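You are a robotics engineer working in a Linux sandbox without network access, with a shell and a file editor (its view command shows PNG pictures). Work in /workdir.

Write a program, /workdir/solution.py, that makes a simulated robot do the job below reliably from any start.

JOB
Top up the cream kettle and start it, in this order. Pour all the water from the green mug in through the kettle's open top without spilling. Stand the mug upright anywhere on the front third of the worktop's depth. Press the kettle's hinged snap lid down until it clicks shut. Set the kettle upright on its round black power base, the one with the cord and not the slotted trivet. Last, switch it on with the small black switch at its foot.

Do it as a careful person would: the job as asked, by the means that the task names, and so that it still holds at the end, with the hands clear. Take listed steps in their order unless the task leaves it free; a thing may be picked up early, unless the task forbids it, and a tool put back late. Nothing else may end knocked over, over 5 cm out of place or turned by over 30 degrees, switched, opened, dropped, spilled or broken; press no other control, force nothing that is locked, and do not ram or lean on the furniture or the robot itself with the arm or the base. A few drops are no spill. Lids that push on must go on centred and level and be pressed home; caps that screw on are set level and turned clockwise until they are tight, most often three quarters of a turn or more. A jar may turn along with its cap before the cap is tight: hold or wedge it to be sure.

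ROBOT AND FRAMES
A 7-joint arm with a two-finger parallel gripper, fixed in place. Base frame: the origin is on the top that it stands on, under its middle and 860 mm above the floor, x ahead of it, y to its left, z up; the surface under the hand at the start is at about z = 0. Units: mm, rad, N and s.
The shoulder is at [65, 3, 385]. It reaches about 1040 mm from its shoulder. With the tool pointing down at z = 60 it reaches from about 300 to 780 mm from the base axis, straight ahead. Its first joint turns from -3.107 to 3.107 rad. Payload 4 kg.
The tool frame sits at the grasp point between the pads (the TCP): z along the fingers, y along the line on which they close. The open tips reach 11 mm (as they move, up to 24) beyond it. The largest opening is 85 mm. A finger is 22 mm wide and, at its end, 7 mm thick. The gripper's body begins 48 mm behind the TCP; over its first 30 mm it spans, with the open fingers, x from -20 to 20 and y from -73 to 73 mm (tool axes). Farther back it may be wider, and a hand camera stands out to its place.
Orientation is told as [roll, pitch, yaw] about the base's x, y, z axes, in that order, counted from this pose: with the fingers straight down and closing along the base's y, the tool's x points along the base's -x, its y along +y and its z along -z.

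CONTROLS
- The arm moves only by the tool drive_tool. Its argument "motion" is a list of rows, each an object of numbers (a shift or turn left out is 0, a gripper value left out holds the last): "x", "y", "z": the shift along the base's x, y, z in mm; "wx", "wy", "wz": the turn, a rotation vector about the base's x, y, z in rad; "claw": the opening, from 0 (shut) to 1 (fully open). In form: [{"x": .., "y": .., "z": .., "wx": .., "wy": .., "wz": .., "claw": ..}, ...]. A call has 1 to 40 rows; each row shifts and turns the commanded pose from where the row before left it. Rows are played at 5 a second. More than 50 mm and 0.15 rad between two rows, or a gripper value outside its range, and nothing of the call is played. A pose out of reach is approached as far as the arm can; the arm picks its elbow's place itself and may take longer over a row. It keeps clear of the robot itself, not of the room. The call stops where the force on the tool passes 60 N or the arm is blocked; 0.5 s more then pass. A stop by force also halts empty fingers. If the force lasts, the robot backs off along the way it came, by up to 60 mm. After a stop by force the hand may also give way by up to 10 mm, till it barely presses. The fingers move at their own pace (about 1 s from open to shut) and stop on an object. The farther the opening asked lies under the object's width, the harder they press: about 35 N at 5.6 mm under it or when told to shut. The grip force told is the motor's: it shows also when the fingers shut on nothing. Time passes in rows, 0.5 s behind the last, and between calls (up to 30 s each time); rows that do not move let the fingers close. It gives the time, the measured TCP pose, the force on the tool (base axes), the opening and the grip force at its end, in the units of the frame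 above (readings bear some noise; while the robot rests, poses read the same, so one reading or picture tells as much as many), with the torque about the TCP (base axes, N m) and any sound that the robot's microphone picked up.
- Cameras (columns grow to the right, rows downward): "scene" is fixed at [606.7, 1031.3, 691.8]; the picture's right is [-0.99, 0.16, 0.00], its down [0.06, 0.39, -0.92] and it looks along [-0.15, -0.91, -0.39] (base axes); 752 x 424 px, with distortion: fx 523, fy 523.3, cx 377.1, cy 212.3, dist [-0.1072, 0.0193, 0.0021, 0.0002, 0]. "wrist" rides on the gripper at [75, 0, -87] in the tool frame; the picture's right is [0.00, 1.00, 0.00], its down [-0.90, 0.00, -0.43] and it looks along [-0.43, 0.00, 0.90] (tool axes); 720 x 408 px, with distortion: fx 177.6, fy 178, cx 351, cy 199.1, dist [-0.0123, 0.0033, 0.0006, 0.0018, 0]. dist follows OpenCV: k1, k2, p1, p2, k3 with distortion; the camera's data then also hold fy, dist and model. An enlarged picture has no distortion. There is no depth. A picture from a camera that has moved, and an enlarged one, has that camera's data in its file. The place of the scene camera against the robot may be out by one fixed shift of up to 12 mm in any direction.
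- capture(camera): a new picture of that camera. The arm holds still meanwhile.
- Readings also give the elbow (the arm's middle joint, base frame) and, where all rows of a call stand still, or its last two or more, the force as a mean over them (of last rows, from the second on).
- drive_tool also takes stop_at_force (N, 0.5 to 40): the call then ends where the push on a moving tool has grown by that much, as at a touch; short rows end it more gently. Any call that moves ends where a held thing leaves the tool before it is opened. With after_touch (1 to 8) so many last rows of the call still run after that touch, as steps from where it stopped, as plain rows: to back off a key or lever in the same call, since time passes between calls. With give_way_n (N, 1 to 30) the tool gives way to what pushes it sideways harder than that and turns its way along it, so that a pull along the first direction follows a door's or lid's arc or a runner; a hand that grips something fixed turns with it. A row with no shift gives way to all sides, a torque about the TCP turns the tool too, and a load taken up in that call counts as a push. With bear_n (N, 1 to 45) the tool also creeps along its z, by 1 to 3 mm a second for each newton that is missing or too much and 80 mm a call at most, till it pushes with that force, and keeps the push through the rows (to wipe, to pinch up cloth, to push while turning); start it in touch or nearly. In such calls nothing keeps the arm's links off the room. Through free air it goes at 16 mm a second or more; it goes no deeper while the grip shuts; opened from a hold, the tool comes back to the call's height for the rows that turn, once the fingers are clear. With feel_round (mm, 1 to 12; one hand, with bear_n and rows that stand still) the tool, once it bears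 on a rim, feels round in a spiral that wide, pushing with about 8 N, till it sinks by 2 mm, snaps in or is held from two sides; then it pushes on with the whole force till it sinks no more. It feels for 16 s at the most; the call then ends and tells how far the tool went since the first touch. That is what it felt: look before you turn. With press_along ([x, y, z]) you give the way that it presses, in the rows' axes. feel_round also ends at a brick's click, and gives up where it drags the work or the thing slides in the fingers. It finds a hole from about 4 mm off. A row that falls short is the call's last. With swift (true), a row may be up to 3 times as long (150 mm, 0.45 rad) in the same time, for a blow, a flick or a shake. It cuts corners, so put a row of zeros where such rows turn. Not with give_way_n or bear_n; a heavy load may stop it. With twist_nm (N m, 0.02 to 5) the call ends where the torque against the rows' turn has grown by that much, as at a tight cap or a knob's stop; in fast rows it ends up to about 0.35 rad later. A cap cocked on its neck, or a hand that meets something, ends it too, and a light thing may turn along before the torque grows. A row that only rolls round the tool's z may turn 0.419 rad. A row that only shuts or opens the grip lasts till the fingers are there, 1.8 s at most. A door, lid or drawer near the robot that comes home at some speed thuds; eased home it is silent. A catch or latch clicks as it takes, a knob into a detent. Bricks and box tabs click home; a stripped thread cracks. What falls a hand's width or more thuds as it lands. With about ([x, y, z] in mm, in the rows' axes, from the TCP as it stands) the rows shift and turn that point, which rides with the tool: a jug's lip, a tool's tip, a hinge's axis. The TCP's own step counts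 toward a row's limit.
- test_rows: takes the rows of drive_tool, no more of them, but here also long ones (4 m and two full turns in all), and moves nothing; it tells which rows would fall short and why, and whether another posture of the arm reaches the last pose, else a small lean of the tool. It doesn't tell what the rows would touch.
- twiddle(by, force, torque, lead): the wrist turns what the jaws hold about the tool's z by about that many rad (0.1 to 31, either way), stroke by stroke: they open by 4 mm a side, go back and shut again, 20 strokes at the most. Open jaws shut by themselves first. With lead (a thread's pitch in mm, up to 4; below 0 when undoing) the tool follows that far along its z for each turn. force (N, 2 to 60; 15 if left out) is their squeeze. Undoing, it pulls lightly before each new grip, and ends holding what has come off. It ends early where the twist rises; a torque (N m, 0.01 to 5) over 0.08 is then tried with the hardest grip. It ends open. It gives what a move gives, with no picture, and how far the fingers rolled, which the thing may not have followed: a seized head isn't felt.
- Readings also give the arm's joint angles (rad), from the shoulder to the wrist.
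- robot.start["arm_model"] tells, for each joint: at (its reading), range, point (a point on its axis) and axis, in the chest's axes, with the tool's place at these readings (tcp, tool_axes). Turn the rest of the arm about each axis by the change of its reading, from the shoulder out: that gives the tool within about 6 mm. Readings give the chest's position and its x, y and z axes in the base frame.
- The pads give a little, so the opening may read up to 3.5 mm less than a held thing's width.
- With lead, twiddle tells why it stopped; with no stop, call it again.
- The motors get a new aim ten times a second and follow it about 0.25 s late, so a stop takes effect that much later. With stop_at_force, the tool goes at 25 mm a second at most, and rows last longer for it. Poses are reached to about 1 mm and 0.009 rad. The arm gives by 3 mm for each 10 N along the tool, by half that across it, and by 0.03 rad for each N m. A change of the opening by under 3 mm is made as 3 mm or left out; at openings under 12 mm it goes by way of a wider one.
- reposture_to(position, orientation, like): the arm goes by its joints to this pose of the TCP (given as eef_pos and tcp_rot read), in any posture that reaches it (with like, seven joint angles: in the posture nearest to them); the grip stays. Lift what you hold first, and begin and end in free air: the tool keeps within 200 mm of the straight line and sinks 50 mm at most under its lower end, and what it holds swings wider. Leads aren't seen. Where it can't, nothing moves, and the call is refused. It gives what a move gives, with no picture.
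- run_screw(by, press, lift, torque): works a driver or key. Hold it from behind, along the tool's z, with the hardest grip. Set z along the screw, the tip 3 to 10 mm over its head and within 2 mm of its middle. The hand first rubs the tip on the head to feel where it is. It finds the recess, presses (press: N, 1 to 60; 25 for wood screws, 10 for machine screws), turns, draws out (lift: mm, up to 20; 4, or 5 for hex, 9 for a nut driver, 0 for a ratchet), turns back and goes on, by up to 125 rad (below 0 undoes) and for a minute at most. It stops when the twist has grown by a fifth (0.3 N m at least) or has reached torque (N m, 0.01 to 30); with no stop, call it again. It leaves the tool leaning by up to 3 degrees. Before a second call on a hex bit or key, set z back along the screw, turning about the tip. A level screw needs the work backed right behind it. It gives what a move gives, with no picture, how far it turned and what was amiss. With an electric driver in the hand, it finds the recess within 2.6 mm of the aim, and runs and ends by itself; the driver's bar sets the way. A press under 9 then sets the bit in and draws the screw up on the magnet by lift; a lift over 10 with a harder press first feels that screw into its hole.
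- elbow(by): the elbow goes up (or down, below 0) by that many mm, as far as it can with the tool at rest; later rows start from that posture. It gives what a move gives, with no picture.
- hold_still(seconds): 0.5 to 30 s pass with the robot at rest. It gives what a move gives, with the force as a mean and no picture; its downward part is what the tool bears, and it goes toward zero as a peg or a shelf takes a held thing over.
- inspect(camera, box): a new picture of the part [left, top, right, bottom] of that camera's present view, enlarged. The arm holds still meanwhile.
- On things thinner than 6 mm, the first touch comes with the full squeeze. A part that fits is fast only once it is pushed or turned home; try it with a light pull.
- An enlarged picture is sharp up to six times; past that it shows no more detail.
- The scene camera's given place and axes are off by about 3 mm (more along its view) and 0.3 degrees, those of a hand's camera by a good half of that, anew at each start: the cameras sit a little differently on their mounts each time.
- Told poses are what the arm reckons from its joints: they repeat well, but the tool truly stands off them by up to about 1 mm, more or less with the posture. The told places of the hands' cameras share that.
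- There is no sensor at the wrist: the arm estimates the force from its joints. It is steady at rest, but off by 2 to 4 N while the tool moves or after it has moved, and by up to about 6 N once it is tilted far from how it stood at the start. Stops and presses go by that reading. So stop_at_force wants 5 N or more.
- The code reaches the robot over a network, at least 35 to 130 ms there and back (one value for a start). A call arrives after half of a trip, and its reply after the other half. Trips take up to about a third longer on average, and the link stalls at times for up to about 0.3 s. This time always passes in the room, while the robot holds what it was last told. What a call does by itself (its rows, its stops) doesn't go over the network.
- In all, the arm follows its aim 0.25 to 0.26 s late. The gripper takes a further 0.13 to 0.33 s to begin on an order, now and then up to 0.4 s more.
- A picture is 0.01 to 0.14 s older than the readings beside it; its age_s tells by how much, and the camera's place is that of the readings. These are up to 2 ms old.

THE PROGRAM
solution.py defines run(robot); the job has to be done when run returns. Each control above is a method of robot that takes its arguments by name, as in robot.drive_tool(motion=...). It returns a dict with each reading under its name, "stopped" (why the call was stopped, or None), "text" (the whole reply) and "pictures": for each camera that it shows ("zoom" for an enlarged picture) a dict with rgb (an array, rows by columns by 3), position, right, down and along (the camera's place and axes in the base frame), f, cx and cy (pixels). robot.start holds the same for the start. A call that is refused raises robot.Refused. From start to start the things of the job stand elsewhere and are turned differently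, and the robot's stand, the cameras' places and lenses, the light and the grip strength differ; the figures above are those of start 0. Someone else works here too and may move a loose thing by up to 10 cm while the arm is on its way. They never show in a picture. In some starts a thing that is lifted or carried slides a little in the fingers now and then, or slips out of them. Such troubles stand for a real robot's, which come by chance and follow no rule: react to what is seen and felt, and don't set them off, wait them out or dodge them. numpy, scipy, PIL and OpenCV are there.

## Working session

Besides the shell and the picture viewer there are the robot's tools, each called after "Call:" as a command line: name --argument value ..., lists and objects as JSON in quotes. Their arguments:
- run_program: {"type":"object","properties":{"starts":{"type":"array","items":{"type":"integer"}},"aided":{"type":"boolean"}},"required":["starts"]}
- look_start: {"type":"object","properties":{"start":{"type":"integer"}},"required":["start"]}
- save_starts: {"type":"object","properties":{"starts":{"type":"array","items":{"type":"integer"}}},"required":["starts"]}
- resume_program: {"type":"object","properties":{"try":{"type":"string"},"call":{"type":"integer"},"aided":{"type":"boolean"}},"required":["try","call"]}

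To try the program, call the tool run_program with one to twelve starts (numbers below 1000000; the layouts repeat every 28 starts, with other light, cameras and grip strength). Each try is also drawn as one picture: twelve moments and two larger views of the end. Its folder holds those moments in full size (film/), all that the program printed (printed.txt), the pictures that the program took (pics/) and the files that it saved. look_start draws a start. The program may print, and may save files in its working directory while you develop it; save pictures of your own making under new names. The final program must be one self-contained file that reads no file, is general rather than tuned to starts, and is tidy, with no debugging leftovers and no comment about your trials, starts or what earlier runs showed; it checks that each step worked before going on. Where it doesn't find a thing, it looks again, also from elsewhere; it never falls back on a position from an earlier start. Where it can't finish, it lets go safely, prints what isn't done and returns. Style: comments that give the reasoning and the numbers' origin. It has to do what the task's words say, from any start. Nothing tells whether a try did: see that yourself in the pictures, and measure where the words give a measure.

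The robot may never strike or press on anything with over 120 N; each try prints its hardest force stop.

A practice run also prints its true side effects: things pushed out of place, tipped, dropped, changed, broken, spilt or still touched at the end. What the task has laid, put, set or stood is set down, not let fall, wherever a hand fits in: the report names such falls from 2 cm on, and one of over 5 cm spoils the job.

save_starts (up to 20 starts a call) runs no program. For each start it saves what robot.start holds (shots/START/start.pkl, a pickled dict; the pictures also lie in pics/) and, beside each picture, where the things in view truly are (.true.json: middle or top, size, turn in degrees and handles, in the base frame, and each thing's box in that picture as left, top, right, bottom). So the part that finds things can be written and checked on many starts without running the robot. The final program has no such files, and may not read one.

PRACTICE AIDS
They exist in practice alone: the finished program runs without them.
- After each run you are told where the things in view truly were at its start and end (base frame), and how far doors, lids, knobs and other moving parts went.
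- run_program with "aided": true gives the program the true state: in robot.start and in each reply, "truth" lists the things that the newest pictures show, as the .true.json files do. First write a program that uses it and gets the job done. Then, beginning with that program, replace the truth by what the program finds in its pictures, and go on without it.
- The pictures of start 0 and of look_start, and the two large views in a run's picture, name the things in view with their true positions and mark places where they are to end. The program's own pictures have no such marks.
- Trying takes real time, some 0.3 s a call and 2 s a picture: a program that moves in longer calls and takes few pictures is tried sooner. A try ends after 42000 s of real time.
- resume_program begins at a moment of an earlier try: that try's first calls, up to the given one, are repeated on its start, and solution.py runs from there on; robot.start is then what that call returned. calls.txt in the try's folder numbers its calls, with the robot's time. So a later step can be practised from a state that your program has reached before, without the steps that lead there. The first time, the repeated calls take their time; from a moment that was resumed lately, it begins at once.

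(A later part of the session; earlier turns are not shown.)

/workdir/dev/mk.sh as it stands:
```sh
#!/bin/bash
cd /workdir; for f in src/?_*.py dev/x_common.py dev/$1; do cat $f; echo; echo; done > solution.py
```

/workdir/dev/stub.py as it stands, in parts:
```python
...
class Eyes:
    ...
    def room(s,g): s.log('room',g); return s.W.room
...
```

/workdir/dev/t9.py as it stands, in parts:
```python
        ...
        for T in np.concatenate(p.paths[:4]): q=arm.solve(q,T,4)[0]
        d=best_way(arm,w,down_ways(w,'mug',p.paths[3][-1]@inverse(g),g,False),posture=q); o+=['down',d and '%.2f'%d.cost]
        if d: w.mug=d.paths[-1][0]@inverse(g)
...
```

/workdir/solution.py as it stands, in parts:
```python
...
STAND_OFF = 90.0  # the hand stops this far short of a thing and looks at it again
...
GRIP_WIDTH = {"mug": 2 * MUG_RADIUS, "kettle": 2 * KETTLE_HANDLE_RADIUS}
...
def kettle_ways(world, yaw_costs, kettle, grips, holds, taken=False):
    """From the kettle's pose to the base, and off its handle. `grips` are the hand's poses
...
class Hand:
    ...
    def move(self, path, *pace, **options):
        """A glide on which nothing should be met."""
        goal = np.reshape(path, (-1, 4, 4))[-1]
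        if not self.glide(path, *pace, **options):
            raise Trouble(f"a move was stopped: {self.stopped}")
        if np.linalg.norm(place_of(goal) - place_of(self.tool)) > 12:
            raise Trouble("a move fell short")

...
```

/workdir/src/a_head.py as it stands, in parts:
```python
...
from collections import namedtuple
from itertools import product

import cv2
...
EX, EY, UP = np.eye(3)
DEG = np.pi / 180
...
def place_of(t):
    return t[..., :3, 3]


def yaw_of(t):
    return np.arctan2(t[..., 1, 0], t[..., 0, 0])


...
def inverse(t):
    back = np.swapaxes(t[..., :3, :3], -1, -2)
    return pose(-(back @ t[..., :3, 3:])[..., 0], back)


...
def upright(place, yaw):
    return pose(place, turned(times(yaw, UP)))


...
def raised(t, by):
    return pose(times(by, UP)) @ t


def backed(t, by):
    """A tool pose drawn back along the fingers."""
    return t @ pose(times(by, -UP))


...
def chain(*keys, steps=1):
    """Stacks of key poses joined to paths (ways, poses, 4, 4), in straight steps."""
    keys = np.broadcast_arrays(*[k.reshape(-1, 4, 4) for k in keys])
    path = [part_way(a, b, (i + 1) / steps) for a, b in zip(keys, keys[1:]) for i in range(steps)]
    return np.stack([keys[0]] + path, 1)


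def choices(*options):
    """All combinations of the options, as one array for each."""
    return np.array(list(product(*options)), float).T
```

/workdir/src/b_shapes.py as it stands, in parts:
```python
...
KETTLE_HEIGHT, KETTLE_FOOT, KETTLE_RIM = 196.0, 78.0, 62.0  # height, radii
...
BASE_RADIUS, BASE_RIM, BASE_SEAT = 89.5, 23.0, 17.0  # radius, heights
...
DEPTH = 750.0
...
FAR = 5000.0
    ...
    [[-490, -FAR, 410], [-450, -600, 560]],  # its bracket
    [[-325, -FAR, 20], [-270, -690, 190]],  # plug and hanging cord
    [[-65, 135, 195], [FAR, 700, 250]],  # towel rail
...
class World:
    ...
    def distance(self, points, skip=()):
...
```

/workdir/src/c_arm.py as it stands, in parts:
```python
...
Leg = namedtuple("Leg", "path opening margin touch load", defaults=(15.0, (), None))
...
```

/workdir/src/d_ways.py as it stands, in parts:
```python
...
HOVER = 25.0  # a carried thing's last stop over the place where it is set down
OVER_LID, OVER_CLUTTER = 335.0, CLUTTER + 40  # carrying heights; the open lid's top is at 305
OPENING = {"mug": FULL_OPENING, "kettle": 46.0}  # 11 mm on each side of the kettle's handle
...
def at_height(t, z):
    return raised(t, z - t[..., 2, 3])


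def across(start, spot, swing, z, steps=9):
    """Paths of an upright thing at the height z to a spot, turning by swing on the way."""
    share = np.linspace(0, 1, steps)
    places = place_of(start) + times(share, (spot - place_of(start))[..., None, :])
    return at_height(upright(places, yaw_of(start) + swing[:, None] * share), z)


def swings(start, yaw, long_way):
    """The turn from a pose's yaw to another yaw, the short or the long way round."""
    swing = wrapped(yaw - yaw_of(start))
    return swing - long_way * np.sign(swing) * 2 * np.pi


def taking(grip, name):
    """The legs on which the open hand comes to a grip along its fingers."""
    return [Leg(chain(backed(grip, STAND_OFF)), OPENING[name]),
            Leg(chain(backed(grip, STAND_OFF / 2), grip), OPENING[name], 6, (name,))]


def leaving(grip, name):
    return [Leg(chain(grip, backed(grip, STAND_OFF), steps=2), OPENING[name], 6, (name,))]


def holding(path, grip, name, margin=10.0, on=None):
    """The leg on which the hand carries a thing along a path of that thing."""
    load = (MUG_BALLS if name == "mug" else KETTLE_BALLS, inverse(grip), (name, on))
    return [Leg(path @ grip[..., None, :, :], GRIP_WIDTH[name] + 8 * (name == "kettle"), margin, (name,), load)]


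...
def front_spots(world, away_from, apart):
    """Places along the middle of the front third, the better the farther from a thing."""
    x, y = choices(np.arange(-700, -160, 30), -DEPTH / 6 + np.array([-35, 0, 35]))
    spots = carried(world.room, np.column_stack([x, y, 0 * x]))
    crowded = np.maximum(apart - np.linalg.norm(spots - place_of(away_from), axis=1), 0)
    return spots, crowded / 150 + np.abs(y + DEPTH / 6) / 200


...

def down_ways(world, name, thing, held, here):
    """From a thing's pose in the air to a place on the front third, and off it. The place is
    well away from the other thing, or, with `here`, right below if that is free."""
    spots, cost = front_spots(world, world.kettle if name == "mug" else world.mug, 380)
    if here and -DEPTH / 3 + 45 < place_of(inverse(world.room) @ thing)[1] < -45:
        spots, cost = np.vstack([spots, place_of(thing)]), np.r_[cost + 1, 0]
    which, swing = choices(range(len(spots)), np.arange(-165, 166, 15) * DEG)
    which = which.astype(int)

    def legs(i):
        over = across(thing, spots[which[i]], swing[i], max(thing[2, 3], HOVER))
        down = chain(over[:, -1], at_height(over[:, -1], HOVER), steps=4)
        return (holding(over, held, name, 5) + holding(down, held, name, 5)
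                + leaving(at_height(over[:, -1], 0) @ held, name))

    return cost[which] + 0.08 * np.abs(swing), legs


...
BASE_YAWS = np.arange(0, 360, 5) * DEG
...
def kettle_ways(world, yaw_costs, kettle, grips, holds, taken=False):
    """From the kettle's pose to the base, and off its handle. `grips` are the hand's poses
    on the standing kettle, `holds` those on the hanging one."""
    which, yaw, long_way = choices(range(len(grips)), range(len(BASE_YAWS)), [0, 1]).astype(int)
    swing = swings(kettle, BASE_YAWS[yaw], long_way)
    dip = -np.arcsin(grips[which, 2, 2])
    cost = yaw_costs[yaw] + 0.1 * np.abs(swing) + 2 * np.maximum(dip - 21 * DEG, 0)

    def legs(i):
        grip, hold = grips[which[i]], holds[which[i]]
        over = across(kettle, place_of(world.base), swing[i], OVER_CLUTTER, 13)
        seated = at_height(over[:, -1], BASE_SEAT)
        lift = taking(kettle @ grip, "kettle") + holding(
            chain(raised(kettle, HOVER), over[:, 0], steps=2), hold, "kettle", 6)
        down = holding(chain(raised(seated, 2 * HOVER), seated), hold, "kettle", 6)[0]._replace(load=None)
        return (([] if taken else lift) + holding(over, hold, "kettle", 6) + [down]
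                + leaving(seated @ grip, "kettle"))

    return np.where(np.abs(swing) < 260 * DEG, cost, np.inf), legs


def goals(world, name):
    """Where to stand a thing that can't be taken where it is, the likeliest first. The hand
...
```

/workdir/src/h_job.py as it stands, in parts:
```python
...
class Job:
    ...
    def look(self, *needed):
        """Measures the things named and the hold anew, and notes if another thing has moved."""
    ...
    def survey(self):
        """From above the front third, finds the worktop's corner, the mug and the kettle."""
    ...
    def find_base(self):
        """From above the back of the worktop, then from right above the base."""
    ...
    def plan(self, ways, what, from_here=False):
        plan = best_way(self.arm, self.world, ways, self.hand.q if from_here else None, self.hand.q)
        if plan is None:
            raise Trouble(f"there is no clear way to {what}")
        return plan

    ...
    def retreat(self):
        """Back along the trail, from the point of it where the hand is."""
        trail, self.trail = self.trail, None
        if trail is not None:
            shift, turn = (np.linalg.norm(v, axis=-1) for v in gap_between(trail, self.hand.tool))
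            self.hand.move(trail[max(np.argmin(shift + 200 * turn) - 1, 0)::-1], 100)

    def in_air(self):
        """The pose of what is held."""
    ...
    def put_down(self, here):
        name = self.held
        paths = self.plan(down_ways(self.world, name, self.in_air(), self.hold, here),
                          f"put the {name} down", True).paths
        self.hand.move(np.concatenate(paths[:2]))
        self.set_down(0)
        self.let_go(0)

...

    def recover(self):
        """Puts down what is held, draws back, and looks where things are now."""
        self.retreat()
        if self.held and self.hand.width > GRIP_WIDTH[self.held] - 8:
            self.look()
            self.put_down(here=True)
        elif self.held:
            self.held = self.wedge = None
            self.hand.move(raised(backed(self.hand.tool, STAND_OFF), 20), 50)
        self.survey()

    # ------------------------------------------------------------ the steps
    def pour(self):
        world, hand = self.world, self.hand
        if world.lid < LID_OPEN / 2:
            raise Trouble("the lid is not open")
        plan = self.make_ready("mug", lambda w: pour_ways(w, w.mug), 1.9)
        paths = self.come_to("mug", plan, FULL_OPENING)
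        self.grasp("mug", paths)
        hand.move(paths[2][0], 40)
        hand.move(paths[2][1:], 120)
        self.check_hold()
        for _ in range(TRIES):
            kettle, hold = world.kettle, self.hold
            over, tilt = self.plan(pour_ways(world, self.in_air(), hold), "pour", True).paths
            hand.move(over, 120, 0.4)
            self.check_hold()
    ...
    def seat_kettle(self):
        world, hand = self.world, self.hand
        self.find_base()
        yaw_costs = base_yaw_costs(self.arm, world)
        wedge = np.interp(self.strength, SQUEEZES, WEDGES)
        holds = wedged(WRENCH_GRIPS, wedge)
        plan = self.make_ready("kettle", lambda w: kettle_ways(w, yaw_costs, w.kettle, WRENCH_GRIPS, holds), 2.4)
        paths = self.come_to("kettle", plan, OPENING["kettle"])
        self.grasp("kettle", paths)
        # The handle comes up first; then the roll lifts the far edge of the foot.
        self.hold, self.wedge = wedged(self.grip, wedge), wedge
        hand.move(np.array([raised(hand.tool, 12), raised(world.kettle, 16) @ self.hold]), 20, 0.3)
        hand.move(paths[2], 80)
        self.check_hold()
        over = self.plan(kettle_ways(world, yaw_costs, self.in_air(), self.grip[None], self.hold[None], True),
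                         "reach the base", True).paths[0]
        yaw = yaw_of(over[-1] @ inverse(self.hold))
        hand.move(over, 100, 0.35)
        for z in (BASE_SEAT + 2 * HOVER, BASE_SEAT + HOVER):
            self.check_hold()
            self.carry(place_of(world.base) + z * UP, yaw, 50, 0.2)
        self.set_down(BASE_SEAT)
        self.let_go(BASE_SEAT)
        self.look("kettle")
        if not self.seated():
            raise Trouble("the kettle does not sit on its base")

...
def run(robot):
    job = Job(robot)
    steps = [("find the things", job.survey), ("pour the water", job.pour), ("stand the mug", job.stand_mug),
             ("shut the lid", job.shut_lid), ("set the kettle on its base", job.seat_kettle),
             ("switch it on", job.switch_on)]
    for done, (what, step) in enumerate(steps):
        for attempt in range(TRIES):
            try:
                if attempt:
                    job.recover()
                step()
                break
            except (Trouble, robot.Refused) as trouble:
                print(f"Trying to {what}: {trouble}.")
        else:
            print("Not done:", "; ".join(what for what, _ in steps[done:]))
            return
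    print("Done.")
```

View /tmp/a.png

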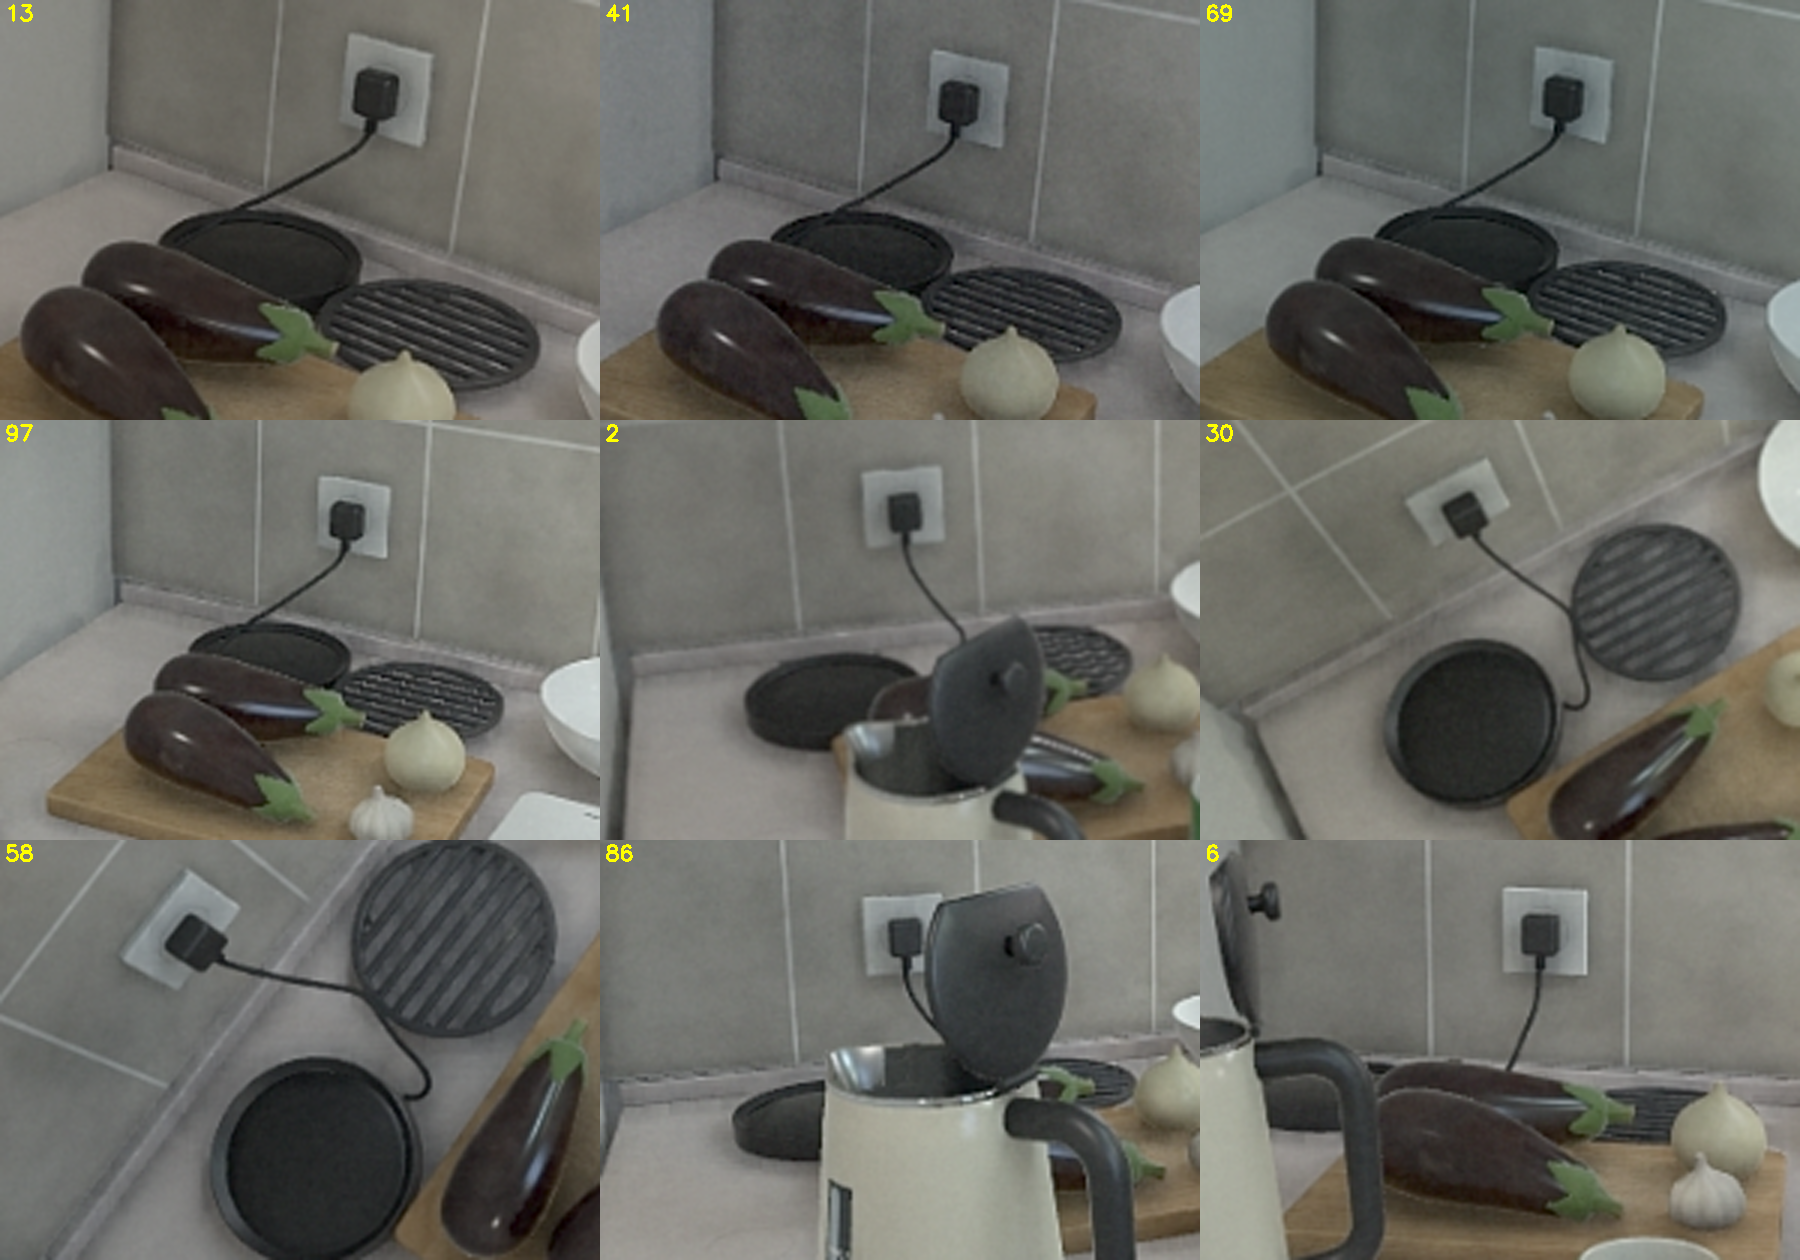

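```bash
cd /workdir; export OMP_NUM_THREADS=1 OPENBLAS_NUM_THREADS=1; python - <<'E'
import re
def sub(f,a,b):
    s=open(f).read(); assert s.count(a)==1,(f,a,s.count(a)); open(f,'w').write(s.replace(a,b))
sub('src/b_shapes.py',"[[-325, -FAR, 20], [-270, -690, 190]],  # plug and hanging cord","[[-322, -FAR, 20], [-274, -714, 185]],  # plug and hanging cord")
sub('src/d_ways.py','''    which, yaw, long_way = choices(range(len(grips)), range(len(BASE_YAWS)), [0, 1]).astype(int)
    swing = swings(kettle, BASE_YAWS[yaw], long_way)
    dip = -np.arcsin(grips[which, 2, 2])
    cost = yaw_costs[yaw] + 0.1 * np.abs(swing) + 2 * np.maximum(dip - 21 * DEG, 0)

    def legs(i):
        grip, hold = grips[which[i]], holds[which[i]]
        over = across(kettle, place_of(world.base), swing[i], OVER_CLUTTER, 13)
        seated = at_height(over[:, -1], BASE_SEAT)
        lift = taking(kettle @ grip, "kettle") + holding(
            chain(raised(kettle, HOVER), over[:, 0], steps=2), hold, "kettle", 6)
        down = holding(chain(raised(seated, 2 * HOVER), seated), hold, "kettle", 6)[0]._replace(load=None)
        return (([] if taken else lift) + holding(over, hold, "kettle", 6) + [down]
                + leaving(seated @ grip, "kettle"))
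''','''    which, yaw, long_way = choices(range(len(grips)), range(len(BASE_YAWS)), [0, 1]).astype(int)
    swing = swings(kettle, BASE_YAWS[yaw], long_way)
    dip = -np.arcsin(grips[which, 2, 2])
    cost = yaw_costs[yaw] + 0.1 * np.abs(swing) + 2 * np.maximum(dip - 21 * DEG, 0)
    # Where the base is close under the plug, the wide foot comes down in front of that.
    above = place_of(world.base) + OVER_CLUTTER * UP
    above += world.room[:3, 1] * np.clip(KETTLE_FOOT + 25 - world.distance(above, LOW_THINGS), 0, 25)

    def legs(i):
        grip, hold = grips[which[i]], holds[which[i]]
        over = across(kettle, above, swing[i], OVER_CLUTTER, 13)
        seated = upright(place_of(world.base) + BASE_SEAT * UP, BASE_YAWS[yaw[i]])
        lift = taking(kettle @ grip, "kettle") + holding(
            chain(raised(kettle, HOVER), over[:, 0], steps=2), hold, "kettle", 6)
        down = holding(chain(over[:, -1], raised(seated, 2 * HOVER), steps=2)[:, 1:], hold, "kettle", 4)
        return (([] if taken else lift) + holding(over, hold, "kettle", 6) + down
                + [Leg(chain(seated @ hold), OPENING["kettle"], 6, ("kettle",))]
                + leaving(seated @ grip, "kettle"))
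''')
sub('src/d_ways.py','world.distance(above, LOW_THINGS)','world.distance(above, ("clutter", "kettle"))')
sub('src/d_ways.py','''def down_ways(world, name, thing, held, here):
    """From a thing's pose in the air to a place on the front third, and off it. The place is
    well away from the other thing, or, with `here`, right below if that is free."""
    spots, cost = front_spots(world, world.kettle if name == "mug" else world.mug, 380)
    if here and -DEPTH / 3 + 45 < place_of(inverse(world.room) @ thing)[1] < -45:
        spots, cost = np.vstack([spots, place_of(thing)]), np.r_[cost + 1, 0]
    which, swing = choices(range(len(spots)), np.arange(-165, 166, 15) * DEG)
    which = which.astype(int)

    def legs(i):
        over = across(thing, spots[which[i]], swing[i], max(thing[2, 3], HOVER))
        down = chain(over[:, -1], at_height(over[:, -1], HOVER), steps=4)
        return (holding(over, held, name, 5) + holding(down, held, name, 5)
                + leaving(at_height(over[:, -1], 0) @ held, name))

    return cost[which] + 0.08 * np.abs(swing), legs
''','''def down_ways(world, name, thing, grip, hold, here):
    """From a thing's pose in the air to a place on the front third, and off it. The place is
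    well away from the other thing, or, with `here`, right below if that is free."""
    spots, cost = front_spots(world, world.kettle if name == "mug" else world.mug, 380)
    if here and -DEPTH / 3 + 45 < place_of(inverse(world.room) @ thing)[1] < -45:
        spots, cost = np.vstack([spots, place_of(thing)]), np.r_[cost + 1, 0]
    which, swing, z = choices(range(len(spots)), np.arange(-240, 241, 15) * DEG,
                              np.unique(np.maximum(thing[2, 3], [HOVER, OVER_CLUTTER, OVER_LID])))
    which = which.astype(int)

    def legs(i):
        over = across(thing, spots[which[i]], swing[i], z[i, None], 13)
        down = chain(over[:, -1], at_height(over[:, -1], HOVER), steps=4)
        return (holding(chain(thing, over[:, 0], steps=3)[:, 1:], hold, name, 0, "top")
                + holding(over, hold, name, 5) + holding(down, hold, name, 5)
                + leaving(at_height(over[:, -1], 0) @ grip, name))

    return cost[which] + 0.08 * np.abs(swing) + (z - thing[2, 3]) / 200, legs
''')
sub('dev/t9.py',"down_ways(w,'mug',p.paths[3][-1]@inverse(g),g,False)","down_ways(w,'mug',p.paths[3][-1]@inverse(g),g,g,False)")
E
(ONLY=k WED=25 python dev/t9.py 0 2 13 6 18 0 7 10 21 > /tmp/k1.txt 2>&1 &) ; ONLY=k WED=10 python dev/t9.py 0 2 13 6 18 ; sleep 20; cat /tmp/k1.txt
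```

```text
2 | yaws 14 KET shift#0 8mm 54deg c0.2 0.50 (90, 21) yaw -155 | sw 0.83 1s
13 | yaws 19 KET - 1.78 (90, 30) yaw -160 | sw 0.48 1s
6 | yaws 21 KET - 0.35 (90, 21) yaw -160 | sw 0.59 1s
18 | yaws 32 KET - 0.62 (90, 21) yaw -130 | sw 0.30 1s
2 | yaws 14 KET shift#0 8mm 54deg c0.2 0.50 (90, 21) yaw -155 | sw 0.83 1s
13 | yaws 19 KET - 1.80 (90, 30) yaw -160 | sw 0.48 0s
6 | yaws 21 KET - 0.35 (90, 21) yaw -160 | sw 0.59 1s
18 | yaws 32 KET - 0.69 (90, 21) yaw -130 | sw 0.30 1s
0 | yaws 32 KET shift#0 33mm 5deg c0.0 0.96 (90, 30) yaw 160 | sw 0.33 1s
7 | yaws 35 KET shift#3 46mm 94deg c0.3 0.82 (90, 21) yaw 160 | sw 0.33 4s
10 | yaws 35 KET - 0.96 (90, 21) yaw -150 | sw 0.59 1s
21 | yaws 37 KET - 0.40 (90, 21) yaw -180 | sw 0.53 1s
```

```bash
cd /workdir; python - <<'E'
def sub(f,a,b):
    s=open(f).read(); assert s.count(a)==1,(f,a,s.count(a)); open(f,'w').write(s.replace(a,b))
f='src/h_job.py'
sub(f,'''        paths = self.plan(down_ways(self.world, name, self.in_air(), self.hold, here),
                          f"put the {name} down", True).paths
        self.hand.move(np.concatenate(paths[:2]))
''','''        grip = self.hold if self.wedge is None else self.grip
        paths = self.plan(down_ways(self.world, name, self.in_air(), grip, self.hold, here),
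                          f"put the {name} down", True).paths
        self.hand.move(np.concatenate(paths[:3]), 100, 0.4)
''')
sub(f,'''    def recover(self):
        """Puts down what is held, draws back, and looks where things are now."""
        self.retreat()
        if self.held and self.hand.width > GRIP_WIDTH[self.held] - 8:
            self.look()
            self.put_down(here=True)
        elif self.held:
            self.held = self.wedge = None
            self.hand.move(raised(backed(self.hand.tool, STAND_OFF), 20), 50)
        self.survey()
''','''    def free_hand(self):
        """Draws back from where it went wrong, and puts down what is held."""
        self.retreat()
        if self.held and self.hand.width > GRIP_WIDTH[self.held] - 8:
            with suppress(Trouble):
                self.look()
            self.put_down(here=True)
        elif self.held:
            self.held = self.wedge = None
            self.hand.move(raised(backed(self.hand.tool, STAND_OFF), 20), 50)
''')
sub(f,'''        world, hand = self.world, self.hand
        self.find_base()
        yaw_costs''','''        world, hand = self.world, self.hand
        if world.base is None or np.linalg.norm(place_of(world.kettle) - place_of(world.base)) > 150:
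            self.find_base()
        elif self.seated():
            return
        yaw_costs''')
sub(f,'''        over = self.plan(kettle_ways(world, yaw_costs, self.in_air(), self.grip[None], self.hold[None], True),
                         "reach the base", True).paths[0]
        yaw = yaw_of(over[-1] @ inverse(self.hold))
        hand.move(over, 100, 0.35)
        for z in''','''        over = self.plan(kettle_ways(world, yaw_costs, self.in_air(), self.grip[None], self.hold[None], True),
                         "reach the base", True).paths[0]
        yaw = yaw_of(over[-1] @ inverse(self.hold))
        hand.move(over, 100, 0.35)
        for z in''')
sub(f,'''                if attempt:
                    job.recover()
''','''                if attempt:
                    job.free_hand()
                    job.survey()
''')
sub(f,'''            print("Not done:"''','''            with suppress(Trouble, robot.Refused):
                job.free_hand()
            print("Not done:"''')
sub('src/a_head.py','from itertools import product\n','from contextlib import suppress\nfrom itertools import product\n')
E
dev/mk.sh stub.py; python -c "import ast;ast.parse(open('solution.py').read())"; cat dev/summ.py dev/pr.sh
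```

```text
import json,pickle,numpy as np
for s in range(28):
    d=pickle.load(open(f'shots/{s}/start.pkl','rb'))
    T={}
    for c in ('wrist','scene'):
        for t in json.load(open(f'shots/{s}/pics/000_{c}.true.json'))['things']: T[t['name']]=t
    print('---',s,d['eef_pos'],d['tcp_rot'],d['joint angles'],d['pictures']['scene']['position'],d['pictures']['scene']['f'],d['pictures']['wrist']['f'], d['arm_model']['point'][0])
    for n,t in T.items():
        print('   ',n,{k:v for k,v in t.items() if k not in('name','box','moves','tilt')})
#!/bin/bash
for n in "$@"; do d=$(ls -d /workdir/runs/$n*); echo "== $d"; cut -c1-220 $d/printed.txt; done
```

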